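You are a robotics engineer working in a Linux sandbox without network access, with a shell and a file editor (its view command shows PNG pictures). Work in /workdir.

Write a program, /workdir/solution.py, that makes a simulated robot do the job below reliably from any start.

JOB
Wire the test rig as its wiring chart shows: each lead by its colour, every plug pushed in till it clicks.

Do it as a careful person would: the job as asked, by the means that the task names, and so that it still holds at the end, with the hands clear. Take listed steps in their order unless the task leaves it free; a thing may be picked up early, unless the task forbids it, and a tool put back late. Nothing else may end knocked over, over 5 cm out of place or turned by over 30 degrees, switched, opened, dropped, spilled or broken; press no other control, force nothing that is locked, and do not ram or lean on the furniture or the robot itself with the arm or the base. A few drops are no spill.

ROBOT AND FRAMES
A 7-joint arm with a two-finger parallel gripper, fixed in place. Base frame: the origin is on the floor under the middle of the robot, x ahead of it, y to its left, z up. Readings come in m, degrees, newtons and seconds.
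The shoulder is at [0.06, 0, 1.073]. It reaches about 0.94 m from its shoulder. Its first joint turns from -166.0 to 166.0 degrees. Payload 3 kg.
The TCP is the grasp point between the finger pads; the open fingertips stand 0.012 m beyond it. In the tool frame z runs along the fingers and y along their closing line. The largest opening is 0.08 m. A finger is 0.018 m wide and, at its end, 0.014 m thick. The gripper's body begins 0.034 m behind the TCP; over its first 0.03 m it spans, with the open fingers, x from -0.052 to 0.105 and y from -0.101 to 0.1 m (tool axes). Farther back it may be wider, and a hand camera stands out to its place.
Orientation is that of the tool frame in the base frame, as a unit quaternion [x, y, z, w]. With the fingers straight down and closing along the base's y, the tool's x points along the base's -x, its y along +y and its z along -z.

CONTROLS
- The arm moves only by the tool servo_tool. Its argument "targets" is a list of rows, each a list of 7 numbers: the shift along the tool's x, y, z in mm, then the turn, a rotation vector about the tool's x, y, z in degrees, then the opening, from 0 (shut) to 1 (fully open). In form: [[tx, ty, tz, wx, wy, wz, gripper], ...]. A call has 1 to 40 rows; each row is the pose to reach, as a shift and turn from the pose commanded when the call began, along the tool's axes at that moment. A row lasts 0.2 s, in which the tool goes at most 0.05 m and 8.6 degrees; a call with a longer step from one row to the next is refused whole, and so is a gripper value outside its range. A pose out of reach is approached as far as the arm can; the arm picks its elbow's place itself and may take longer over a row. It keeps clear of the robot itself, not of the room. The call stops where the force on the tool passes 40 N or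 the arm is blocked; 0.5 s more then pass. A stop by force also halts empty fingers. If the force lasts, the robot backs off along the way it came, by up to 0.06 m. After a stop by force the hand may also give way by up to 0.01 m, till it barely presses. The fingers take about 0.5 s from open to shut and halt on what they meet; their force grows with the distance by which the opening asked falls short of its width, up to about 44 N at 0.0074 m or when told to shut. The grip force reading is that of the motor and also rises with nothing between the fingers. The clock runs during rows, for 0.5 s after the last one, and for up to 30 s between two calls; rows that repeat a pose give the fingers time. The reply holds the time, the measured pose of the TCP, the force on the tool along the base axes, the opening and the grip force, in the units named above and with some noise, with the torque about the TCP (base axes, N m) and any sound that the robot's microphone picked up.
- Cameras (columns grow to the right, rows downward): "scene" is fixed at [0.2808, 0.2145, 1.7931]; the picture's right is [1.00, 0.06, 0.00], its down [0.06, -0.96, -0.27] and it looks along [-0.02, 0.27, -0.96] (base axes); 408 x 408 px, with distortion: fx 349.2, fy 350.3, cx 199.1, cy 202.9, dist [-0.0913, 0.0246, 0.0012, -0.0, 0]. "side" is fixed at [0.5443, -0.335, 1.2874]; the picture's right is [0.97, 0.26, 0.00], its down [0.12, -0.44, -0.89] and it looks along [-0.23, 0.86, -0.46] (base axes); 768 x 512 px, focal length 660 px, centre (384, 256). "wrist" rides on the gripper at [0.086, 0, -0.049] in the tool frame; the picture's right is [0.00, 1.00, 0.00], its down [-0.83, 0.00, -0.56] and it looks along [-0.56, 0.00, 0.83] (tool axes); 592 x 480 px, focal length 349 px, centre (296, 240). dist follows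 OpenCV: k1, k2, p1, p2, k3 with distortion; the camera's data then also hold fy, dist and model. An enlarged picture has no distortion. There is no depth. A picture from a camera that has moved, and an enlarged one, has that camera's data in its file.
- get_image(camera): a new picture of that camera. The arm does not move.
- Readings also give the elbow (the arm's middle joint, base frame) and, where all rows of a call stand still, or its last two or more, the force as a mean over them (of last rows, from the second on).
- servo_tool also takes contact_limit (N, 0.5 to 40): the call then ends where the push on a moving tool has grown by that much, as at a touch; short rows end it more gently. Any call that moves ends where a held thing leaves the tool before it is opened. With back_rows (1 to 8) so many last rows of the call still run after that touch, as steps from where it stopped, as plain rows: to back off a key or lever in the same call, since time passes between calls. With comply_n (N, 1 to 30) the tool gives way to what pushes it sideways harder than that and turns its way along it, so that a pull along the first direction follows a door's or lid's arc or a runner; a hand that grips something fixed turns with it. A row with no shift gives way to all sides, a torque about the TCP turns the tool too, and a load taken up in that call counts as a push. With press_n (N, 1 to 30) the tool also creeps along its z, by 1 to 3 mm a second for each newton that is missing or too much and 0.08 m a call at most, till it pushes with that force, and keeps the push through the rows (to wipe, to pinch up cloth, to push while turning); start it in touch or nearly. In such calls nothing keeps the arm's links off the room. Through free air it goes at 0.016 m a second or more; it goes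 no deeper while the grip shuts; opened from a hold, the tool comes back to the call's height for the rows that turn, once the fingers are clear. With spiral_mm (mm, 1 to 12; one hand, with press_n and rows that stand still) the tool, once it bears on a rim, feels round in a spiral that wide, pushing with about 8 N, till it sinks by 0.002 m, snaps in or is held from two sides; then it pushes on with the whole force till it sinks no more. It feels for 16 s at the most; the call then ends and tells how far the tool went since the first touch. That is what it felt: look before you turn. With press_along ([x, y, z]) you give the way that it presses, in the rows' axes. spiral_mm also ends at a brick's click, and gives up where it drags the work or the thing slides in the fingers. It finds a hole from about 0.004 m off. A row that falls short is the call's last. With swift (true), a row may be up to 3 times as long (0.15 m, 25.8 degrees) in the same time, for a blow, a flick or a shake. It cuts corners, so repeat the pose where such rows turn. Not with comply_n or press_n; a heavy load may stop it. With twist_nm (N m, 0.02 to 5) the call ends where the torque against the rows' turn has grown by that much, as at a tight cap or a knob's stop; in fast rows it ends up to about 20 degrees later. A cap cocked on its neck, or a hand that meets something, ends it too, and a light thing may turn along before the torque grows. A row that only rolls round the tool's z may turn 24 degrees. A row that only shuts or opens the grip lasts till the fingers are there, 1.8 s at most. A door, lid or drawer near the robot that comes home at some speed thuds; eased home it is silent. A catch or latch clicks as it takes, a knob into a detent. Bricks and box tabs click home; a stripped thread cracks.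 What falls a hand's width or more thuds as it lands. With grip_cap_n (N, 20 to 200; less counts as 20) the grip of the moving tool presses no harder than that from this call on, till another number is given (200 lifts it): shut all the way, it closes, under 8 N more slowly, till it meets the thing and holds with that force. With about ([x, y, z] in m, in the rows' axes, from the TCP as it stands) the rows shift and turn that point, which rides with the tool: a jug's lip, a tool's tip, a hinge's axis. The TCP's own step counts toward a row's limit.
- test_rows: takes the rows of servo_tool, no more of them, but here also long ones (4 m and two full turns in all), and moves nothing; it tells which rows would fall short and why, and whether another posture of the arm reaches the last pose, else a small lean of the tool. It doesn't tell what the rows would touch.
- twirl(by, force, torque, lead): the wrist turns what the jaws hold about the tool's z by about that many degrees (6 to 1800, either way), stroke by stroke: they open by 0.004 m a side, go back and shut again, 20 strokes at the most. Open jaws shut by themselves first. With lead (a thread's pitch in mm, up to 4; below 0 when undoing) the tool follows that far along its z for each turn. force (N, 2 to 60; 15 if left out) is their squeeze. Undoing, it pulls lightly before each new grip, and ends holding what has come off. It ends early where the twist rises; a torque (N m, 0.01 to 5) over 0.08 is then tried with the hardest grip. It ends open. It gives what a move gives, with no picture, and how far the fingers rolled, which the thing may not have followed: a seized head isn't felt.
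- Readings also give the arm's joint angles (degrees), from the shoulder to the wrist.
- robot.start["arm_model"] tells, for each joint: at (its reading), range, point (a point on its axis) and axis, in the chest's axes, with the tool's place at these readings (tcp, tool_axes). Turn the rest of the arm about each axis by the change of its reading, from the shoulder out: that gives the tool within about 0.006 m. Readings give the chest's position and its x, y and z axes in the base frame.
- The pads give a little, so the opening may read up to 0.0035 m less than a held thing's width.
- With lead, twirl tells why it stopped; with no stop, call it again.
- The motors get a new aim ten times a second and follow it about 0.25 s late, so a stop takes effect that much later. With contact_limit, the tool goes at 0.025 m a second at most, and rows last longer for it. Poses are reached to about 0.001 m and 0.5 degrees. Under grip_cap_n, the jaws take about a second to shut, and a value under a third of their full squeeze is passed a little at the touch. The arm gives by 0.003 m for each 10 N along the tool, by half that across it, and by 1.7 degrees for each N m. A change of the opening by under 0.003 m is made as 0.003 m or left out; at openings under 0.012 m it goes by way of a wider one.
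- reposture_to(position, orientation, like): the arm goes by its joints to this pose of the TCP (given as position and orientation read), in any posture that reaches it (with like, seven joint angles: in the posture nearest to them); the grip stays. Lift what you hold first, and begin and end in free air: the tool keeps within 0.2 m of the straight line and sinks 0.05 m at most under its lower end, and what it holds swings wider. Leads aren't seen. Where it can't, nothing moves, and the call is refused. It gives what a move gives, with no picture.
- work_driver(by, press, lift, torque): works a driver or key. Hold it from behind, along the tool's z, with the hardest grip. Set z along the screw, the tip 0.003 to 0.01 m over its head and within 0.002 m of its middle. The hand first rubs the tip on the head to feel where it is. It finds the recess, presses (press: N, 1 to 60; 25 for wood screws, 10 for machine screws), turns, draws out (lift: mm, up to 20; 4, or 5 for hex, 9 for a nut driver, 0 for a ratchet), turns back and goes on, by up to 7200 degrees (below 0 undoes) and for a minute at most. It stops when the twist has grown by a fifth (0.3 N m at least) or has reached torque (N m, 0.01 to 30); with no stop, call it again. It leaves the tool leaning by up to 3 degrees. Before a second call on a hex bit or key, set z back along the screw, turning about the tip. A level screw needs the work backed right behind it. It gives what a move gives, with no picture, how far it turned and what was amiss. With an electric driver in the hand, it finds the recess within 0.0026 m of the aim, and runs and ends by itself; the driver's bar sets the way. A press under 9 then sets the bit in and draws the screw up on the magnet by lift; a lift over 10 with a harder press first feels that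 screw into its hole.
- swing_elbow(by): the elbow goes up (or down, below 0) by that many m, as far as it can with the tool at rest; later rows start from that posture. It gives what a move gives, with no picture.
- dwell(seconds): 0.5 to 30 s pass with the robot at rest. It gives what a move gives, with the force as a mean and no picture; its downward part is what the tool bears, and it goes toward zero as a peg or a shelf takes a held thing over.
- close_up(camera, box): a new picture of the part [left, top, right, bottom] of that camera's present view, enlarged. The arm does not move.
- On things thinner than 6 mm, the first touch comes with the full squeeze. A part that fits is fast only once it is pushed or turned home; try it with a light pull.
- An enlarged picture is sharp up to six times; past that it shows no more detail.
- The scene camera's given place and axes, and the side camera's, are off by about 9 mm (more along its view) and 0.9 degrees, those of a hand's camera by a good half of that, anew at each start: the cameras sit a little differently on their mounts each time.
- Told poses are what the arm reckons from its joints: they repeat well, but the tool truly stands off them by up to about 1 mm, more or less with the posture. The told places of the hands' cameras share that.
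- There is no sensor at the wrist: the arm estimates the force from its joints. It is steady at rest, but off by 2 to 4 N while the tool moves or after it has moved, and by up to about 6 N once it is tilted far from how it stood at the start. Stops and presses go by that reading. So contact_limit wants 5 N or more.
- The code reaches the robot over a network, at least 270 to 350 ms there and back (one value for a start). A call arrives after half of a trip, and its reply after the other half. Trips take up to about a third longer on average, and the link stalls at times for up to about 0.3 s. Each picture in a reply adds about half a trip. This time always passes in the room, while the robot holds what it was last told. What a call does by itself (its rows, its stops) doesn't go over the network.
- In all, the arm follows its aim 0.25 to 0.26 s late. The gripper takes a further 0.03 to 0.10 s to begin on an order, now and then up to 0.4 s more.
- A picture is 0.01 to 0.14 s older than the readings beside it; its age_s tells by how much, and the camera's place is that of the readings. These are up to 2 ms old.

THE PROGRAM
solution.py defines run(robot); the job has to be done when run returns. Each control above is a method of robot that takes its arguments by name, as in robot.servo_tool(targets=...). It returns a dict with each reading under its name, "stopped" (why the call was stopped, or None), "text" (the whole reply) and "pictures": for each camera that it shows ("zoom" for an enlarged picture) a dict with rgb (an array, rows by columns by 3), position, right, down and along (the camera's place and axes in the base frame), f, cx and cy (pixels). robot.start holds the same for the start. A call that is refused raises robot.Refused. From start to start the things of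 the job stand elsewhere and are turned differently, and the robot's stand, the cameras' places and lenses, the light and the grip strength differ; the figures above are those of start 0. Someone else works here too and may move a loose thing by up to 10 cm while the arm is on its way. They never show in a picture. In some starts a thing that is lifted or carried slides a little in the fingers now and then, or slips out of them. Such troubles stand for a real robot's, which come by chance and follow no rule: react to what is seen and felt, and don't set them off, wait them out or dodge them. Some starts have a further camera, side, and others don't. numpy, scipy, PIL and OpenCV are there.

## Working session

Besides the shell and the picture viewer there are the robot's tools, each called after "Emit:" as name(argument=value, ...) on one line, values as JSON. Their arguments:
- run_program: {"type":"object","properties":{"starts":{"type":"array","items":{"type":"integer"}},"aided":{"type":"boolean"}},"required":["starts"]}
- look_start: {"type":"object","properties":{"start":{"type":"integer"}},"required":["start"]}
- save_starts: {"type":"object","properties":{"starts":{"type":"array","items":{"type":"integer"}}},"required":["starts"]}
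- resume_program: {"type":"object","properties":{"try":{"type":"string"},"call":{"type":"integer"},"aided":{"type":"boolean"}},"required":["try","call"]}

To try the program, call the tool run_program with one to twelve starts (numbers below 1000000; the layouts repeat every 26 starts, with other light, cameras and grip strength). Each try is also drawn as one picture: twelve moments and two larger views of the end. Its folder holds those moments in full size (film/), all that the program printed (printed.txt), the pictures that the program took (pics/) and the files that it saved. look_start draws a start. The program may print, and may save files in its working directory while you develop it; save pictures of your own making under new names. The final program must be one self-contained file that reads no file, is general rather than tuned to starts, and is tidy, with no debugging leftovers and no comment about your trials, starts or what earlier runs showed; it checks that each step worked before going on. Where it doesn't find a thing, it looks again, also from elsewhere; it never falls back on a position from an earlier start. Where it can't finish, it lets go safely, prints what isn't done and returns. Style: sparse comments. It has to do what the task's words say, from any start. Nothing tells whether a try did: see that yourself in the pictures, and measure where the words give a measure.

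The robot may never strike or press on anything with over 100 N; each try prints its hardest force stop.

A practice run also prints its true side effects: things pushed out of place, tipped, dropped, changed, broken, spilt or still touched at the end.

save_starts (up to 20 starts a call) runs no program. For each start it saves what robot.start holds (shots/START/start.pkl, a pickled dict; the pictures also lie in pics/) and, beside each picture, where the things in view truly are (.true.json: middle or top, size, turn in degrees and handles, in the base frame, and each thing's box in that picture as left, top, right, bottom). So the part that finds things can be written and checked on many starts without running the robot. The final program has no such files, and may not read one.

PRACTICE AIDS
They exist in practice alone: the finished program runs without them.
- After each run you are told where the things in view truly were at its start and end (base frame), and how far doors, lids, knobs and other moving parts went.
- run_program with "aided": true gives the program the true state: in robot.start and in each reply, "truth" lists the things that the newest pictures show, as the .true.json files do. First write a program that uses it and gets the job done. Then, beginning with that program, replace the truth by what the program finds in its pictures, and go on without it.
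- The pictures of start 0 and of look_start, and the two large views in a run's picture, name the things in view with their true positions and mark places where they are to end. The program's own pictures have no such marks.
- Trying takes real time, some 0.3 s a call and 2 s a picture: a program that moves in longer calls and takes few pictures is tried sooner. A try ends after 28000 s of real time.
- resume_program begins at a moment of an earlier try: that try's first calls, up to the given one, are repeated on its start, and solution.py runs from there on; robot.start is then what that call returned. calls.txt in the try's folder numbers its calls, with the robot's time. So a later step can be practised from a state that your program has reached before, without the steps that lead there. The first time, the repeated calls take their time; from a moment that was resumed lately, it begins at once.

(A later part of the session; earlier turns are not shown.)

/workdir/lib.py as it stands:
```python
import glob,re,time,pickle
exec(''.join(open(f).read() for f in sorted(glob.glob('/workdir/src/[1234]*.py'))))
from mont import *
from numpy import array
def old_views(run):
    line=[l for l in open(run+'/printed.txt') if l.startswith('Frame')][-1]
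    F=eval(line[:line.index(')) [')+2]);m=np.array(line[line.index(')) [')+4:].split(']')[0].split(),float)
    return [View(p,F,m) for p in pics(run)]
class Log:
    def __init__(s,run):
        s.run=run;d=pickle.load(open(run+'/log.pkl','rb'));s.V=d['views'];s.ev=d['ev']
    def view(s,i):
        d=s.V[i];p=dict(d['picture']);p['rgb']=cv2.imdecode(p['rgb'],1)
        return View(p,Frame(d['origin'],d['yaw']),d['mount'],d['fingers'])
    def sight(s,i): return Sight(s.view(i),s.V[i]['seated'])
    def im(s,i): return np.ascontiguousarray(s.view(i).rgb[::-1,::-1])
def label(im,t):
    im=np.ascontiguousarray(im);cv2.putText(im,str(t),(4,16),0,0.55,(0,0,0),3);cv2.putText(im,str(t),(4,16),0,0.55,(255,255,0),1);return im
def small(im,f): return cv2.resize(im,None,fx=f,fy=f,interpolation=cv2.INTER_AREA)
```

```bash
cd /workdir && ls && cat tr.sh && ./tr.sh 017_start117 150 300
```

```text
ba0.py
ba1.py
ba2.py
base.py
build.sh
dev_tail.py
ed.py
ends.py
held.py
lib.py
mont.py
pics
resume.py
runs
shots
show.py
solution.py
src
start0
t10.py
t11.py
t2.py
t3.py
t4.py
t5.py
t6.py
t7.py
t8.py
t9.py
t_plug.py
t_rig.py
t_rig2.py
tr.sh
trace.txt
v
x_cal.py
x_drop.py
x_seat.py
y0.pkl
y1.pkl
#!/bin/sh
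# tr.sh run from to
python3 - "$@" <<'PY'
import sys,re
run,a,b=sys.argv[1],int(sys.argv[2]),int(sys.argv[3])
for l in open(f'/workdir/runs/{run}/trace.txt'):
    m=re.match(r'\s*\[?(\d+)(?:-(\d+))?',l)
    if not m: print(l[:200].rstrip());continue
    n=int(m[2] or m[1])
    if a<=n<=b and not re.search(r'\] (survey|approach|lies_still.*True)',l):
        if '->' in l:
            h,t=l.split('->',1);l=h.split('(')[0]+' '.join(re.findall(r'v\d+',h))+' ->'+t
        print(l.replace(', ',' ')[:250].rstrip())
PY
[152-152] place_plug v39 v40 -> <orange [548.3 -148.6 7.6] yaw -54.7 pitch -0.3 s 0.99>
[152-152] plan v39 v40 -> <G [545.5 -150.6 14.6] yaw -55 tilt 12 open 26  cost 0.01>
   153 t329 approach [545.3 -150.8 110.9] F [1.7 0.6 -0.9] w 79.9
[154-154] plan v39 v40 v41 -> <G [545.4 -150.5 14.6] yaw -55 tilt 12 open 26  cost 0.00>
   155 t331 take [535.6 -158.1 72.3] F [1.8 2.3 -0.4] w 25.9
   156 t332 take [540.6 -154.1 43.9] F [-0.4 0.4 -0.2] w 25.9
   157 t334 take [543.1 -152.8 30.4] F [1.4 0.3 1.2] w 25.9
   158 t336 take [545.3 -151.0 17.9] F [3.0 0.2 1.9] w 25.9
   159 t338 take [545.5 -150.3 14.7] F [1.9 0.2 -0.1] w 25.9
   160 t340 take [545.5 -150.4 14.6] F [1.8 0.2 -0.1] w 11.9
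[154-160] take  -> True
   161 t348 carry [528.5 -64.1 48.5] F [1.8 -1.5 0.6] w 11.9
[160-161] carry  -> True
[162-162] fit_held v42 -> <orange [528.2 -60.3 40.2] yaw -0.4 pitch -0.5 s 0.63>
[162-162] ring_shift v42 -> ([-0.0 0.0 -0.2] 0.7672054)
   163 t353 insert [528.8 -31.4 50.0] F [0.8 -1.5 -1.2] w 11.9
   164 t356 insert [528.2 -24.0 50.1] F [0.4 -6.1 0.4] w 11.9
   165 t358 press [528.1 -21.4 50.1] F [-0.4 -10.9 1.8] w 11.9
   166 t360 press [528.1 -17.2 50.2] F [-1.5 -17.1 3.5] w 11.9 snap
   167 t362 press [528.1 -17.2 50.2] F [-1.4 -23.7 5.5] w 11.9
[164-167] push_home  -> True
[161-167] insert  -> True
[148-167] connect  -> True
   168 t364 let_go [528.2 -17.1 49.3] F [-0.1 -0.3 -0.3] w 22.0
   169 t367 let_go [528.3 -22.9 108.9] F [0.8 3.0 -2.5] w 22.0
[169-171] next_plug  -> (<orange [528.1 -33.7 6.5] yaw -42.0 pitch 0.0 s 0.89> 6)
[175-175] place_plug v44 v45 -> <orange [524.2 -37.9 10.2] yaw -39.4 pitch -13.9 s 0.86>
[175-175] plan v44 v45 -> <G [494.7 -70.9 23.2] yaw -28 tilt 4 open 16 TOW ([462.3 -224.2 13.6] 11.3) cost 1.76>
   176 t379 approach [495.2 -70.9 109.7] F [2.6 -0.9 -0.6] w 79.9
[177-177] plan v44 v45 v46 -> <G [494.7 -70.8 23.2] yaw -28 tilt 4 open 16 TOW ([432.2 -209.2 13.6] 10.95) cost 1.98>
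   178 t381 take [492.7 -74.7 83.1] F [1.0 1.3 1.0] w 15.8
   179 t382 take [493.1 -72.4 53.2] F [0.7 1.1 -0.6] w 15.8
   180 t384 take [494.5 -71.7 39.2] F [-0.2 0.8 0.8] w 15.8
   181 t386 take [494.5 -70.9 26.2] F [3.8 2.9 0.4] w 15.8
   182 t388 take [494.6 -70.9 23.6] F [1.9 3.5 0.2] w 15.8
   183 t390 take [494.6 -70.9 23.5] F [1.9 3.5 0.3] w 2.5
[177-183] take  -> True
   184 t397 connect [431.5 -208.7 14.0] F [0.6 0.4 1.3] w 2.5
[171-184] connect  -> True
   185 t399 let_go [431.6 -208.7 14.0] F [0.8 0.5 1.0] w 27.4
   186 t403 let_go [432.8 -216.1 109.5] F [1.0 0.5 -0.9] w 27.7
[186-188] next_plug  -> (<orange [489.7 -124.3 6.5] yaw -174.0 pitch 0.0 s 0.92> 6)
[192-192] place_plug v48 v49 -> <orange [487.1 -125.7 17.1] yaw -167.6 pitch -39.6 s 0.91>
[192-192] plan v48 v49 -> <G [481.7 -102.6 40.4] yaw 15 tilt 4 open 16 TOW ([459.7 -200.3 13.6] 150) cost 1.32>
   193 t414 approach [481.4 -102.9 110.6] F [0.1 1.6 0.4] w 79.6
[194-194] plan v48 v49 v50 -> <G [481.6 -102.6 40.1] yaw 15 tilt 4 open 16 TOW ([459.7 -200.1 13.6] 150) cost 1.57>
   195 t416 take [482.6 -106.6 99.8] F [1.3 1.5 -0.9] w 15.5
   196 t418 take [482.8 -104.9 69.9] F [0.8 1.9 0.8] w 15.5
   197 t419 take [481.6 -103.7 56.1] F [1.2 0.7 0.6] w 15.5
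   198 t421 take [481.9 -102.6 42.9] F [0.3 1.4 0.0] w 15.5
   199 t423 take [481.6 -102.4 39.8] F [0.4 0.4 -0.9] w 15.5
   200 t425 take [481.6 -102.5 39.9] F [0.4 0.5 -0.9] w 4.0
[194-200] take  -> True
   201 t430 connect [458.8 -200.5 16.4] F [0.0 1.7 1.5] w 4.3  stopped in row 20: the force on the tool changed b
[188-201] connect  -> True
   202 t432 let_go [458.9 -200.3 16.4] F [0.2 1.5 1.1] w 28.4
   203 t436 let_go [462.3 -194.4 109.5] F [1.1 1.1 -2.1] w 28.4
[203-205] next_plug  -> (<orange [489.5 -139.2 6.5] yaw -108.0 pitch 0.0 s 0.95> 6)
[209-209] place_plug v52 v53 -> <orange [487.3 -140.4 12.4] yaw -101.1 pitch -24.1 s 0.91>
[209-209] plan v52 v53 -> <G [481.5 -139.1 18.3] yaw -71 tilt -8 open 28  cost 2.18>
   210 t451 approach [481.5 -139.0 110.4] F [1.3 2.0 -0.4] w 79.9
[211-211] plan v52 v53 v54 -> <G [481.0 -139.2 18.1] yaw -71 tilt 0 open 28  cost 3.18>
   212 t454 take [481.1 -139.2 78.8] F [0.9 0.4 1.2] w 28.4
   213 t456 take [480.8 -139.1 48.2] F [-0.2 -0.9 0.3] w 28.4
   214 t457 take [481.3 -139.4 34.0] F [1.2 1.5 -1.1] w 28.4
   215 t459 take [480.7 -138.6 21.0] F [1.5 0.9 -0.1] w 28.4
   216 t461 take [481.4 -139.6 18.2] F [2.2 1.4 0.3] w 28.4
   217 t463 take [481.3 -139.6 18.1] F [2.1 0.9 0.1] w 11.9
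[211-217] take  -> True
   218 t465 carry [463.5 -143.3 24.3] F [4.4 3.0 -0.2] w 12.2  stopped in row 3: the force on the tool changed by
[217-218] carry  -> False
   219 t467 lay_down [465.2 -145.1 24.7] F [2.5 5.8 -2.1] w 12.2  stopped in row 4: the force on the tool changed by
[218-219] lay_down  -> None
[205-219] connect  -> False
   220 t469 let_go [466.0 -145.2 25.2] F [1.4 2.7 -2.1] w 28.1
   221 t473 let_go [464.3 -147.2 108.5] F [2.0 1.8 -1.5] w 28.1
[223-223] seat_of v55 -> <yellow [348.0 -17.6 39.4] yaw 33.0 pitch 8.0 s 0.20>
[221-223] inspect  -> None
[223-225] next_plug  -> (<orange [479.7 -142.4 6.5] yaw -96.0 pitch 0.0 s 0.95> 6)
[229-229] place_plug v57 v58 -> <orange [478.0 -143.5 12.3] yaw -91.2 pitch -25.9 s 0.91>
[229-229] plan v57 v58 -> <G [477.0 -143.1 16.2] yaw -71 tilt -16 open 26  cost 1.41>
   230 t489 approach [476.2 -142.6 109.6] F [0.3 0.9 -1.6] w 79.9
[231-231] plan v57 v58 v59 -> <G [472.1 -143.2 18.4] yaw -71 tilt -8 open 26  cost 2.15>
   232 t492 take [480.3 -140.3 77.6] F [1.8 -0.9 -1.0] w 25.9
   233 t493 take [475.8 -142.0 48.6] F [1.4 2.6 0.1] w 25.9
   234 t495 take [474.0 -141.9 33.9] F [1.1 0.1 0.1] w 25.9
   235 t497 take [472.6 -142.9 21.5] F [1.8 0.3 -1.3] w 25.9
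   236 t499 take [472.2 -143.1 18.4] F [1.4 1.6 -1.1] w 25.9
   237 t501 take [472.3 -143.1 18.5] F [0.8 1.7 -1.1] w 12.2
[231-237] take  -> True
   238 t503 carry [459.2 -145.3 24.3] F [3.0 3.5 -0.5] w 12.2  stopped in row 3: the force on the tool changed by
[237-238] carry  -> False
   239 t505 lay_down [461.8 -147.5 25.6] F [3.7 2.3 0.0] w 12.2  stopped in row 5: the force on the tool changed by
[238-239] lay_down  -> None
[225-239] connect  -> False
   240 t506 let_go [460.7 -148.4 24.5] F [2.4 1.7 0.3] w 28.1
   241 t510 let_go [467.6 -144.8 109.6] F [-0.8 -0.6 -2.1] w 28.1
[243-243] seat_of v60 -> <white [348.5 -17.5 42.4] yaw 33.0 pitch 0.0 s 0.19>
[241-243] inspect  -> None
[243-245] next_plug  -> (<orange [480.6 -140.1 6.5] yaw -90.0 pitch 0.0 s 0.94> 6)
[249-249] place_plug v62 v63 -> <orange [478.0 -141.5 12.1] yaw -88.3 pitch -22.9 s 0.82>
[249-249] plan v62 v63 -> <G [472.0 -141.6 17.8] yaw -78 tilt -8 open 26  cost 0.97>
   250 t526 approach [472.4 -141.7 109.6] F [0.8 -0.0 -1.2] w 79.9
[251-251] plan v62 v63 v64 -> <G [471.9 -141.5 17.8] yaw -68 tilt -8 open 26  cost 2.20>
   252 t529 take [479.4 -138.3 76.9] F [0.4 1.1 0.7] w 26.3
   253 t530 take [476.0 -140.0 47.7] F [0.6 -0.0 0.5] w 26.3
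   254 t532 take [474.3 -140.7 33.6] F [0.4 -0.7 0.0] w 26.3
   255 t534 take [472.6 -141.0 20.8] F [0.5 1.9 1.3] w 26.3
   256 t536 take [472.2 -141.6 18.2] F [1.1 0.4 0.9] w 26.3
   257 t538 take [472.0 -141.6 18.4] F [0.8 -0.0 1.1] w 12.2
[251-257] take  -> True
   258 t540 carry [462.0 -143.7 22.9] F [4.6 3.0 -0.6] w 12.2  stopped in row 2: the force on the tool changed by
[257-258] carry  -> False
   259 t542 lay_down [463.6 -145.2 24.1] F [3.0 4.6 -0.3] w 12.2  stopped in row 4: the force on the tool changed by
[258-259] lay_down  -> None
[245-259] connect  -> False
   260 t544 let_go [463.9 -144.9 24.5] F [0.6 0.9 -0.7] w 28.1
   261 t548 let_go [472.2 -142.6 107.7] F [0.2 1.4 -0.6] w 28.1
[263-263] seat_of v65 -> <yellow [348.3 -18.0 39.3] yaw 33.0 pitch 8.0 s 0.18>
[261-263] inspect  -> None
[263-265] next_plug  -> (<orange [481.5 -142.6 6.5] yaw -96.0 pitch 0.0 s 0.95> 6)
[269-269] place_plug v67 v68 -> <orange [478.3 -144.5 11.4] yaw -89.2 pitch -16.7 s 0.81>
[269-269] plan v67 v68 -> <G [472.0 -144.5 16.4] yaw -79 tilt -8 open 26  cost 2.43>
   270 t564 approach [472.0 -144.8 110.1] F [1.2 -1.0 -0.5] w 79.9
[271-271] plan v67 v68 v69 -> <G [472.0 -144.5 16.4] yaw -68 tilt -8 open 26  cost 3.61>
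   272 t566 take [479.8 -141.5 75.4] F [1.2 0.5 -2.0] w 26.3
   273 t568 take [476.5 -143.3 46.1] F [0.2 0.6 0.9] w 26.3
   274 t569 take [474.0 -143.1 33.1] F [-0.3 0.6 0.2] w 26.3
   275 t571 take [473.0 -144.1 19.2] F [1.0 1.4 -0.4] w 26.3
   276 t574 take [472.1 -144.4 16.5] F [1.5 1.4 0.1] w 26.3
   277 t575 take [472.1 -144.4 16.4] F [1.4 1.3 0.4] w 13.0
[271-277] take  -> True
   278 t577 carry [463.1 -146.5 21.0] F [3.2 4.6 0.0] w 13.0  stopped in row 2: the force on the tool changed by
[277-278] carry  -> False
   279 t579 lay_down [466.1 -148.5 22.3] F [3.5 4.3 -1.0] w 13.0  stopped in row 5: the force on the tool changed by
[278-279] lay_down  -> None
[265-279] connect  -> False
   280 t581 let_go [466.6 -147.7 22.6] F [1.5 -0.6 -1.3] w 27.7
   281 t585 let_go [472.8 -146.1 108.4] F [1.4 -1.3 -2.0] w 27.7
[283-283] seat_of v70 -> <yellow [348.3 -17.1 37.9] yaw 33.0 pitch 12.0 s 0.19>
[281-283] inspect  -> None
[283-285] next_plug  -> (<orange [479.7 -143.9 6.5] yaw -90.0 pitch 0.0 s 0.94> 6)
[289-289] place_plug v72 v73 -> <orange [477.4 -146.4 12.0] yaw -85.0 pitch -22.3 s 0.85>
[289-289] plan v72 v73 -> <G [471.4 -146.8 17.7] yaw -75 tilt -8 open 26  cost 1.18>
   290 t602 approach [471.1 -146.6 109.7] F [-0.0 -2.3 0.3] w 79.6
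[291-291] plan v72 v73 v74 -> <G [471.2 -146.4 17.1] yaw -76 tilt -8 open 26  cost 3.05>
   292 t604 take [479.3 -144.3 76.6] F [1.8 -0.9 -0.7] w 25.6
   293 t606 take [474.6 -145.4 46.6] F [0.1 0.9 0.7] w 25.6
   294 t607 take [473.6 -146.3 32.8] F [1.1 0.1 1.1] w 25.6
   295 t609 take [471.3 -145.8 20.3] F [1.5 -0.5 -1.5] w 25.6
   296 t612 take [471.3 -146.3 17.1] F [1.1 -0.0 0.2] w 25.6
   297 t613 take [471.4 -146.2 17.1] F [0.3 0.3 -0.0] w 12.6
[291-297] take  -> True
   298 t615 carry [461.7 -146.6 21.6] F [1.9 5.2 1.5] w 12.2  stopped in row 2: the force on the tool changed by
[297-298] carry  -> False
   299 t617 lay_down [463.4 -149.1 22.8] F [4.2 3.5 -0.3] w 12.2  stopped in row 4: the force on the tool changed by
[298-299] lay_down  -> None
[285-299] connect  -> False
   300 t619 let_go [463.5 -148.3 23.1] F [1.1 0.2 -2.1] w 28.4
```

```bash
cd /workdir && cat src/60_job.py
```

```text
# ---------------------------------------------------------------- the job

RING_VIEWS = ((0.09, 0.22, 35, 15), (0.13, 0.2, -15, 18), (0.30, 0.2, 0, -10),  # x, distance, yaw, tilt
              (0.36, 0.22, 35, 15), (0.52, 0.22, -35, 15), (0.58, 0.2, 15, 18))
CLEAR_HEIGHT, CARRY_HEIGHT = 0.11, 0.072
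PATIENCE = 5  # failed goes at a lead before the others have their turn


def stand_off(socket, tilt):
    """The hand's pose before a socket, with the socket in sight just over the held plug."""
    return [SOCKETS[socket, 0], -0.064, np.interp(tilt, [-5, 12, 28], [0.068, 0.0485, 0.04])], hand(0, tilt)


class Job:
    def __init__(self, robot):
        self.arm = Arm(robot)
        self.chart = None
        self.seated = set()
        self.failures = Counter()  # by colour and by socket
        self.tows = Counter()
        self.tried = []
        self.lying = {}

    def spot_rig(self):
        """Takes the rig's rough frame from whichever camera shows it, with the hand moved aside if none does."""
        arm = self.arm
        place, axes = arm.place, arm.axes
        cameras = [c for c in ("scene", "wrist", "side") if c in arm.robot.start["pictures"]]
        for swing in (0, -20, -35, 10, 35):
            if swing:
                aside = turn("z", swing)
                arm.move((arm.shoulder + aside @ (place - arm.shoulder) + 0.05 * EZ, aside @ axes))
            for camera in cameras[:None if swing else 2]:
                view = arm.look(camera) if swing else View(arm.robot.start["pictures"][camera], arm.frame)
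                pose = find_rig(view)
                if pose is not None:
                    frame = arm.frame.then(pose)
                    x, y, z = (arm.shoulder - frame.origin) @ frame.axes
                    if -0.3 < x < 0.95 and -0.9 < y < -0.35 and 0.15 < z < 0.5:
                        arm.frame = frame
                        return True
        return False

    def face_rig(self):
        arm = self.arm
        for distance, yaw in ((0.5, 0), (0.56, 10), (0.6, -10)):
            pose = find_rig(arm.look_at([RIG_MIDDLE, 0, 0.042], distance, yaw, 3))
            if pose is not None:
                arm.frame = arm.frame.then(pose)
                return
        raise Unfinished("the hand's camera doesn't show the rig")

    def measure_rig(self):
        """Refines the rig's frame, and how the hand's camera sits on its mount."""
        arm = self.arm
        for further in (0, 0.02, 0.04):
            views = [arm.look_at([x, 0, 0.042], distance + further, yaw, tilt) for x, distance, yaw, tilt in RING_VIEWS]
            sightings = [(view.picture, find_rings(view, 0.02)) for view in views]
            if sum(len(rings) >= 2 for _, rings in sightings) >= 4:
                frame, mount, miss = adjust(sightings, arm.frame)
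                if miss < 0.8:
                    arm.frame, arm.mount = frame, mount
                    arm.frame, arm.mount, _ = adjust(sightings, frame, self.feel_table())
                    return
        raise Unfinished("the sockets weren't found")

    def feel_table(self):
        """The table's height in the base frame, from light touches on bare spots; None if it wasn't felt."""
        arm, axes, heights = self.arm, hand(0, 4), []
        for x in (RIG_MIDDLE + 0.12, RIG_MIDDLE - 0.12):
            spot = Sight(arm.look_at([x, -0.11, 0], 0.28, 0, -12)).bare_spot([x, -0.14, 0])
            touch = grip_place(spot, 0, 4, 0)
            if arm.move(([*touch[:2], CLEAR_HEIGHT], axes), (touch + 0.02 * EZ, axes), opening=0.002):
                if arm.move((touch + 0.009 * EZ, axes), step=0.002, contact_limit=6):
                    arm.move((touch - 0.01 * EZ, axes), step=0.0004, contact_limit=5)
                if arm.reply["stopped"] and abs(arm.place[2] - touch[2]) < 0.008:
                    heights.append(arm.frame.origin[2] + arm.place[2] - touch[2])
            self.let_go()
        return min(heights, default=None)

    def study_chart(self):
        for aside, height, tilt in ((0, 0.36, 28), (0.08, 0.38, 26), (-0.08, 0.38, 26), (0, 0.44, 18), (0, 0.33, 34)):
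            self.arm.travel([RIG_MIDDLE + aside, -0.06, height], hand(0, tilt))
            chart = read_chart(self.arm.look())
            if chart:
                return chart
        raise Unfinished("the chart can't be read")

    def open_sockets(self, colour=None):
        return [k for k, c in enumerate(self.chart) if k not in self.seated and colour in (c, None)]

    def survey(self, colours):
        """The loose plugs of these leads. Notes where each lead lies."""
        wanted = {c: len(self.open_sockets(c)) for c in colours}
        row = SOCKETS[[c in colours for c in self.chart], 0]
        low, high, middle = row[0], row[-1], (row[0] + row[-1]) / 2
        stops = [(middle, 0, -12)] if high - low < 0.3 else [(high - 0.11, 0, -12), (low + 0.12, 0, -12)]
        stops += [(middle + 0.08, 20, -22), (middle - 0.08, -20, 4), (high + 0.08, 0, -20), (low - 0.06, 20, -20)]
        plugs, self.lying = [], dict.fromkeys(PIN, np.zeros((0, 3)))
        for x, yaw, tilt in stops:
            sight = Sight(self.arm.look_at([x, -0.09, 0], 0.35, yaw, tilt), self.seated)
            for colour in PIN:
                self.lying[colour] = np.r_[self.lying[colour], sight.places[sight.lead(colour)][::3]]
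            seen, plugs = plugs + find_plugs(sight, colours), []
            for plug in sorted(seen, key=lambda p: -p.score):
                same = [p for p in plugs if p.colour == plug.colour]
                if len(same) < wanted[plug.colour] and all(np.linalg.norm(p.place - plug.place) > 0.011 for p in plugs):
                    plugs.append(plug)
            if sum(p.score > 0.8 for p in plugs) == sum(wanted.values()):
                break
        return plugs

    def next_plug(self):
        """A plug and its socket: the other end of a lead that is begun, else the first end of the best lead."""
        left = Counter(self.chart[k] for k in self.open_sockets())
        rank = {c: (self.failures[c] // PATIENCE, count) for c, count in left.items()}
        colours = [c for c in left if rank[c] == min(rank.values())]
        if self.failures[colours[0]] >= 3 * PATIENCE:
            raise Unfinished("some plugs couldn't be found, taken or pushed home")
        plugs = self.survey(colours)
        if not plugs:
            self.failures.update(3 * colours)
            return None, None
        colour = first_lead(plugs, self.lying, self.chart)
        ends = sorted((p for p in plugs if p.colour == colour), key=lambda p: p.outward(-0.09 * EY)[0])
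        sockets = self.open_sockets(colour)
        if len(ends) == 1:
            return ends[0], min(sockets, key=lambda k: abs(SOCKETS[k, 0] - ends[0].place[0]))

        def cost(i):
            plug, other = ends[i], ends[1 - i]
            way = np.abs(plug.place - SOCKETS[sockets[i]]) @ [8, 4, 0]
            ease = plain_grasp_fits(plug, self.seated) + 2 * plug.score
            return way + self.failures[sockets[i]] + hindrance(other, [sockets[i]]) - ease

        i = min((0, 1), key=cost)
        return ends[i], sockets[i]

    def obstacles(self, colour):
        """Points of all that hangs from the rig, and of the other leads on the table."""
        points = [np.zeros((0, 3))]
        for other in set(self.chart):
            sockets = [k for k in self.seated if self.chart[k] == other]
            if sockets:
                points.append(hanging(sockets))
            if len(sockets) < 2 and other != colour:
                points.append(self.lying[other])
        return np.concatenate(points)

    def plan(self, plug, socket, sights):
        planner = Planner(plug, sights, self.seated, self.arm.spare_reach, self.tried)
        direct, toll = planner.direct(socket), 0.7 + self.tows[socket]
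        tow = planner.tow(self.obstacles(plug.colour)) if not direct or direct.cost > toll + 0.3 else None
        return tow if tow and (not direct or toll + 0.7 * tow.cost < direct.cost) else direct

    def approach(self, plug, socket):
        """Looks at the plug from close by and goes over it. Gives the plug as it lies, and a grasp if there is one."""
        arm, sights = self.arm, []
        aside = (0.055 + 0.015 * (self.failures[socket] % 3)) * plug.axes[:, 0]
        for side in (-1, 1):
            target = np.minimum(plug.outward(-0.01 * EY), [1, -0.05, 1]) + side * aside
            sights.append(Sight(arm.look_at(np.minimum(target, [1, -0.03, 1]), 0.19, 0, -12), self.seated))
        plug = place_plug(plug, sights)
        first = plug and self.plan(plug, socket, sights)
        if not first or not self.hover(first):
            return plug, None
        sights.append(Sight(arm.look(), self.seated))
        if not lies_still(plug, sights[-1]):
            return plug, None
        plug = refine_plug(plug, sights)
        grasp = self.plan(plug, socket, sights)
        if grasp and abs(grasp.yaw - first.yaw) > 25 and not self.hover(grasp):
            return plug, None
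        return plug, grasp

    def hover(self, grasp):
        if self.arm.travel([*grasp.place[:2], CLEAR_HEIGHT], grasp.axes):
            return True
        self.tried.append(grasp)
        return False

    def take(self, grasp):
        """Lowers the fingers and shuts them; tells whether they hold anything."""
        arm, axes = self.arm, grasp.axes
        if not arm.move((grasp.place - 0.06 * axes[:, 2], axes), opening=grasp.opening, hold=2):
            return False
        arm.move((grasp.place - 0.03 * axes[:, 2], axes), step=0.012)
        for short, step in ((0.016, 0.005), (0.003, 0.002), (0, 0.0005)):
            if not arm.reply["stopped"]:
                arm.move((grasp.place - short * axes[:, 2], axes), step=step, contact_limit=6)
        if arm.place[2] > grasp.place[2] + 0.0035:
            return False
        arm.grip(0)
        return self.holds_anything()

    def holds_anything(self):
        return self.arm.opening == 0 and self.arm.width > 0.001

    def holds_plug(self):
        return 0.0108 < self.arm.width < 0.0138

    def let_go(self):
        """Opens the fingers and lifts them; where a cable is caught on them, they narrow and give way to it."""
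        arm = self.arm
        if arm.opening == 0:
            arm.grip(max(arm.width + 0.01, 0.022 if arm.place[2] > 0.035 else 0.028))
        for opening in (arm.opening, 0.02, 0.012, 0.012):
            axes, rise = arm.axes, CLEAR_HEIGHT - arm.place[2]
            if rise < 0.01 or arm.move((arm.place - rise * axes[:, 2], axes), opening=opening, contact_limit=8):
                return
            if arm.place[1] < -0.06 and hand_fits(arm.place + 0.015 * EY, axes, self.seated):
                arm.nudge(0.015 * EY, contact_limit=8)

    def held_plug(self, colour, offset, slant):
        """Where a plug is that has this place in the tool's frame and this slant to it."""
        axes = self.arm.axes
        return Plug(colour, self.arm.place + axes @ offset, heading(-axes[:, 0]), tilt_of(axes) - slant)

    def lay_down(self, colour=None):
        """Brings whatever the fingers hold down to a free place on the table."""
        arm = self.arm
        if not self.holds_anything():
            return
        here, tilt = arm.place, np.clip(tilt_of(arm.axes), 0, 18)
        spots = free_spots(Plug(colour, here, 0.0), self.obstacles(colour), self.seated, arm.spare_reach)
        spot = spots[0][1].place if spots else [here[0], -0.16]
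        arm.move((np.minimum(here, [1, -0.06, 1]), arm.axes), ([*spot[:2], max(here[2], 0.02)], hand(0, tilt)),
                 ([*spot[:2], 0.018], hand(0, tilt)), contact_limit=6)

    def carry(self, socket, slant):
        """Draws the pin out from under whatever hangs over it, and brings the plug over the leads to its socket."""
        arm, axes = self.arm, self.arm.axes
        back = arm.place + 0.004 * EZ + 0.022 * unit(axes[:, 0] * [1, 1, 0])
        back[1] = min(back[1], arm.place[1], -0.07)
        over = [SOCKETS[socket, 0], -0.072, CARRY_HEIGHT], hand(0, slant)
        return arm.move((arm.place + 0.003 * EZ, axes), (back, axes), ([*back[:2], CARRY_HEIGHT], axes),
                        over, stand_off(socket, slant), contact_limit=9) and self.holds_plug()

    def push_home(self, home, pin):
        """Pushes ever harder till the plug clicks, then on to its stop. A pin on the rim first feels for its hole."""
        arm = self.arm

        def entered():
            return arm.place[1] > home[1] - pin + 0.0018

        def wants_more():
            return "snap" not in arm.sounds and self.holds_plug()

        if wants_more() and not entered():
            arm.press(EY, 12, spiral_mm=4)
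        if wants_more():
            arm.press(EY, 14)
        for force in (20, 26, 30):
            if wants_more() and entered():
                arm.press(EY, force)
        if wants_more() and entered():
            arm.nudge(0.001 * EY, step=0.0003, hold=3)
        clicked = arm.has_heard("snap")
        if clicked and self.holds_plug():
            arm.press(EY, 24)
        return clicked

    def draw_out(self, socket):
        arm = self.arm
        arm.nudge(-0.026 * EY, step=0.002)
        return arm.move(stand_off(socket, tilt_of(arm.axes)), step=0.01) and self.holds_plug()

    def insert(self, socket, offset, slant):
        """Sights the held plug against its socket and pushes it in."""
        arm, colour = self.arm, self.chart[socket]
        pin = PIN[colour]
        for _ in range(3):
            view = arm.look(box=arm.box_round(arm.place + 0.002 * arm.axes[:, 2], 200))
            plug = fit_held(self.held_plug(colour, offset, slant), view, socket)
            if plug.score > FAINTLY_SEEN:
                offset, slant = (plug.place - arm.place) @ arm.axes, tilt_of(arm.axes) - plug.pitch
            if plug.colour != colour or not LEAST_SLANT < slant < MOST_SLANT or offset[0] > 0.0045:
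                return False
            shift, score = ring_shift(view, SOCKETS[socket])
            axes = hand(0, slant)
            home = SOCKETS[socket] + shift * (score > 0.5) - BODY_HALF * EY - axes @ offset
            arm.sounds.discard("snap")
            if arm.move((home - (pin + 0.016) * EY, axes), (home - (pin + 0.004) * EY, axes), contact_limit=7):
                arm.move((home - (pin - 0.005) * EY, axes), step=0.001, contact_limit=11)
                if self.push_home(home, pin):
                    return True
            if not self.draw_out(socket):
                return False
        return False

    def connect(self, plug, socket):
        """One go at getting a plug into its socket, or into a better place; tells whether that went as planned."""
        arm = self.arm
        plug, grasp = self.approach(plug, socket)
        if not grasp:
            return False
        self.tows[socket] += bool(grasp.tow_to)
        if not self.take(grasp) or not (grasp.tow_to or self.holds_plug()):
            self.tried.append(grasp)
            return False
        if grasp.tow_to:
            end, axes = grasp.tow_to[0], hand(grasp.tow_to[1], grasp.tilt)
            arm.move((arm.place + 0.005 * EZ, arm.axes), (end + 0.005 * EZ, axes), (end + 0.001 * EZ, axes),
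                     contact_limit=7)
            return self.tows[socket] < 4
        offset, slant = (plug.place - arm.place) @ arm.axes * [1, 0, 1], grasp.tilt - plug.pitch
        if self.carry(socket, slant) and self.insert(socket, offset, slant):
            self.seated.add(socket)
            return True
        self.lay_down(plug.colour)
        return False

    def reseat(self, socket, plug):
        """Takes a plug that stands loose in its socket and pushes it home."""
        arm, axes = self.arm, hand(0, 18)
        grasp = Grasp(plug.outward(-0.003 * EY) - 0.006 * axes[:, 2], 0, 18, 0.032, 0)
        if self.hover(grasp) and self.take(grasp):
            offset = (plug.place - arm.place) @ axes * [1, 0, 1]
            if self.draw_out(socket) and self.insert(socket, offset, grasp.tilt - plug.pitch):
                self.seated.add(socket)
            else:
                self.lay_down(plug.colour)
        self.let_go()

    def inspect(self, sockets):
        """Looks at the sockets, counts as seated only what still is, and pushes home what stands loose."""
        for group in np.array_split(sockets, (len(sockets) + 2) // 3):
            middle, seen = SOCKETS[group].mean(0) - 0.02 * EY, {}
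            expected = self.seated.intersection(group.tolist())
            for yaw, tilt in ((0, 14), (18, 6), (-18, 20)):
                view = self.arm.look_at(middle, 0.22, yaw, tilt, zoom=290)
                for k in group.tolist():
                    plug = seat_of(k, view)
                    if plug.colour == self.chart[k] and plug.score > (seen[k].score if k in seen else FAINTLY_SEEN):
                        seen[k] = plug
                gone = {k for k in expected if k not in seen or not is_home(seen[k])}
                if not gone and all(seen[k].score > CLEARLY_SEEN for k in expected):
                    break
            self.seated -= gone
            self.failures.update(self.chart[k] for k in gone)
            for k in seen.keys() - self.seated:
                self.reseat(k, seen[k])

    def wire(self):
        self.face_rig()
        self.chart = self.study_chart()
        self.measure_rig()
        while self.open_sockets():
            plug, socket = self.next_plug()
            went_well = plug and self.connect(plug, socket)
            self.let_go()
            if plug and not went_well:
                self.failures.update([plug.colour, socket])
                self.inspect([socket])
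            if self.arm.has_heard("pop") or not plug or not self.open_sockets():
                self.inspect(range(len(SOCKETS)))

    def withdraw(self):
        self.lay_down()
        self.let_go()
        self.arm.look_at([RIG_MIDDLE, -0.05, 0.02], 0.44, 0, -5)

    def undone(self):
        if not self.chart:
            return "no lead is plugged in"
        return "open sockets, from the left: " + ", ".join(f"{k + 1} ({self.chart[k]})" for k in self.open_sockets())


def run(robot):
    job = Job(robot)
    if not job.spot_rig():
        print("Not done: the rig wasn't found;", job.undone())
        return
    try:
        job.wire()
    except (Unfinished, robot.Refused) as reason:
        print(f"Not done: {reason};", job.undone())
    job.withdraw()
```

```bash
cd /workdir && cat show.py; python3 show.py 017_start117 1 43 44 45 47 48 51 52 53 54; ./tr.sh 017_start117 0 150 | grep -E "next_plug|plan|connect" | head -50
```

```text
from lib import *
import sys
L=Log('runs/'+sys.argv[1]);f=float(sys.argv[2])
ids=[i for i,v in enumerate(L.V) if v['box']] if sys.argv[3]=='z' else [int(a) for a in sys.argv[3:]]
ims=[label(small(L.im(i),f),f'v{i} c{L.V[i]["call"]}') for i in ids]
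mont(ims,min(len(ims),max(1,1800//ims[0].shape[1])),'v/a.png')
[28-32] next_plug  -> (<red [621.4 -102.2 6.5] yaw 12.0 pitch 0.0 s 1.00> 11)
[36-36] plan v12 v13 -> <G [622.1 -107.4 14.6] yaw 11 tilt 12 open 26  cost 0.02>
[38-38] plan v12 v13 v14 -> <G [622.2 -107.4 14.6] yaw 11 tilt 12 open 26  cost 0.02>
[32-51] connect  -> True
[53-55] next_plug  -> (<red [564.6 -104.1 6.5] yaw 42.0 pitch 0.0 s 1.00> 10)
[59-59] plan v17 v18 -> <G [565.6 -106.1 14.6] yaw 39 tilt 12 open 26  cost 0.06>
[61-61] plan v17 v18 v19 -> <G [565.6 -106.1 14.6] yaw 40 tilt 12 open 26  cost 0.03>
[55-74] connect  -> True
[76-80] next_plug  -> (<green [332.1 -64.8 6.5] yaw 12.0 pitch 0.0 s 1.00> 5)
[84-84] plan v23 v24 -> <G [332.2 -67.9 14.6] yaw 12 tilt 12 open 26  cost 0.01>
[86-86] plan v23 v24 v25 -> <G [332.2 -67.8 14.6] yaw 12 tilt 12 open 26  cost 0.03>
[80-99] connect  -> True
[101-103] next_plug  -> (<green [385.3 -34.4 6.5] yaw 0.0 pitch 0.0 s 1.00> 8)
[107-107] plan v28 v29 -> <G [384.8 -40.0 14.6] yaw -2 tilt 12 open 26  cost 0.07>
[109-109] plan v28 v29 v30 -> <G [384.9 -40.0 14.6] yaw -2 tilt 12 open 26  cost 0.06>
[103-123] connect  -> True
[125-129] next_plug  -> (<orange [518.9 -67.4 6.5] yaw -24.0 pitch 0.0 s 0.85> 9)
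[133-133] plan v34 v35 -> <G [503.3 -110.0 12.9] yaw -16 tilt 4 open 16 TOW ([520.2 -150.1 13.6] 5.514) cost 0.54>
[135-135] plan v34 v35 v36 -> <G [503.1 -110.4 12.9] yaw -17 tilt 4 open 16 TOW ([505.1 -180.5 13.6] 4.957) cost 0.60>
   142 t302 connect [504.6 -180.6 14.5] F [2.4 0.5 0.1] w 2.5
[129-142] connect  -> True
[144-148] next_plug  -> (<orange [551.3 -147.3 6.5] yaw -60.0 pitch 0.0 s 1.00> 9)
```

View /workdir/v/a.png

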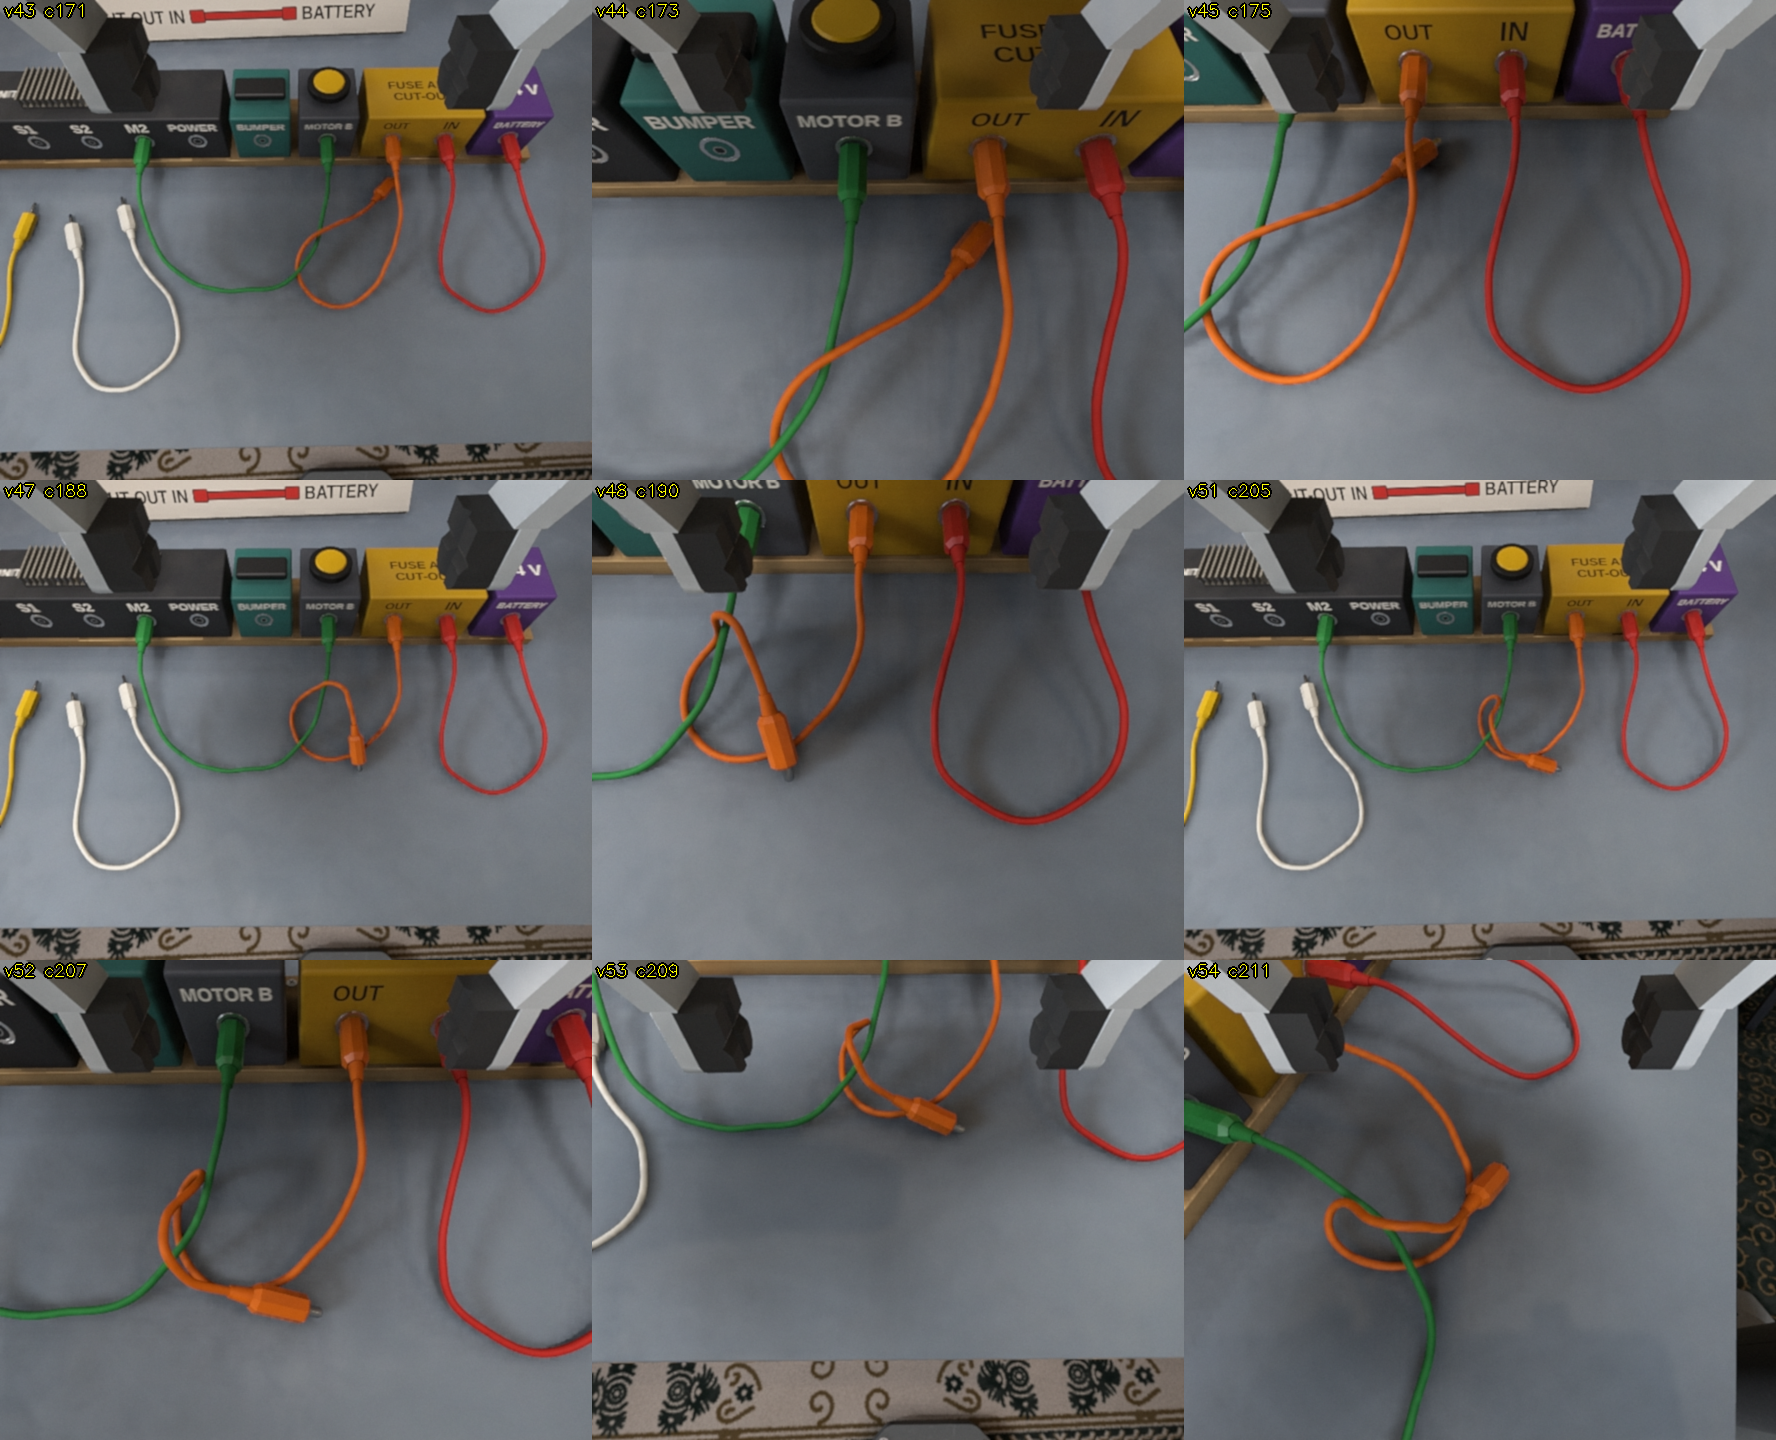

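```bash
cd /workdir; python3 show.py 017_start117 1 9 10 32 33 34 36 38 39 41; ./tr.sh 017_start117 125 152
```

```text
   125 t268 let_go [464.1 -22.8 109.4] F [1.6 0.6 -4.0] w 21.6
[125-129] next_plug  -> (<orange [518.9 -67.4 6.5] yaw -24.0 pitch 0.0 s 0.85> 9)
[133-133] place_plug v34 v35 -> <orange [519.3 -67.8 8.1] yaw -22.0 pitch 0.6 s 0.97>
[133-133] plan v34 v35 -> <G [503.3 -110.0 12.9] yaw -16 tilt 4 open 16 TOW ([520.2 -150.1 13.6] 5.514) cost 0.54>
   134 t287 approach [503.2 -110.7 110.2] F [0.0 2.3 -1.1] w 79.9
[135-135] plan v34 v35 v36 -> <G [503.1 -110.4 12.9] yaw -17 tilt 4 open 16 TOW ([505.1 -180.5 13.6] 4.957) cost 0.60>
   136 t290 take [501.8 -114.0 72.1] F [0.6 1.0 -0.2] w 15.8
   137 t291 take [502.4 -112.2 42.3] F [1.1 0.5 1.0] w 15.8
   138 t293 take [502.8 -111.2 29.2] F [1.2 -0.2 1.2] w 15.8
   139 t295 take [502.4 -110.6 16.0] F [0.8 0.4 -0.3] w 15.8
   140 t297 take [502.7 -110.7 12.8] F [0.6 1.7 0.5] w 15.8
   141 t298 take [502.7 -110.6 12.9] F [0.6 1.4 0.1] w 2.5
[135-141] take  -> True
   142 t302 connect [504.6 -180.6 14.5] F [2.4 0.5 0.1] w 2.5
[129-142] connect  -> True
   143 t304 let_go [504.6 -180.6 14.6] F [2.4 0.5 0.1] w 28.4
   144 t308 let_go [505.8 -188.0 109.3] F [1.1 1.0 0.2] w 28.4
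[144-148] next_plug  -> (<orange [551.3 -147.3 6.5] yaw -60.0 pitch 0.0 s 1.00> 9)
[152-152] place_plug v39 v40 -> <orange [548.3 -148.6 7.6] yaw -54.7 pitch -0.3 s 0.99>
[152-152] plan v39 v40 -> <G [545.5 -150.6 14.6] yaw -55 tilt 12 open 26  cost 0.01>
```

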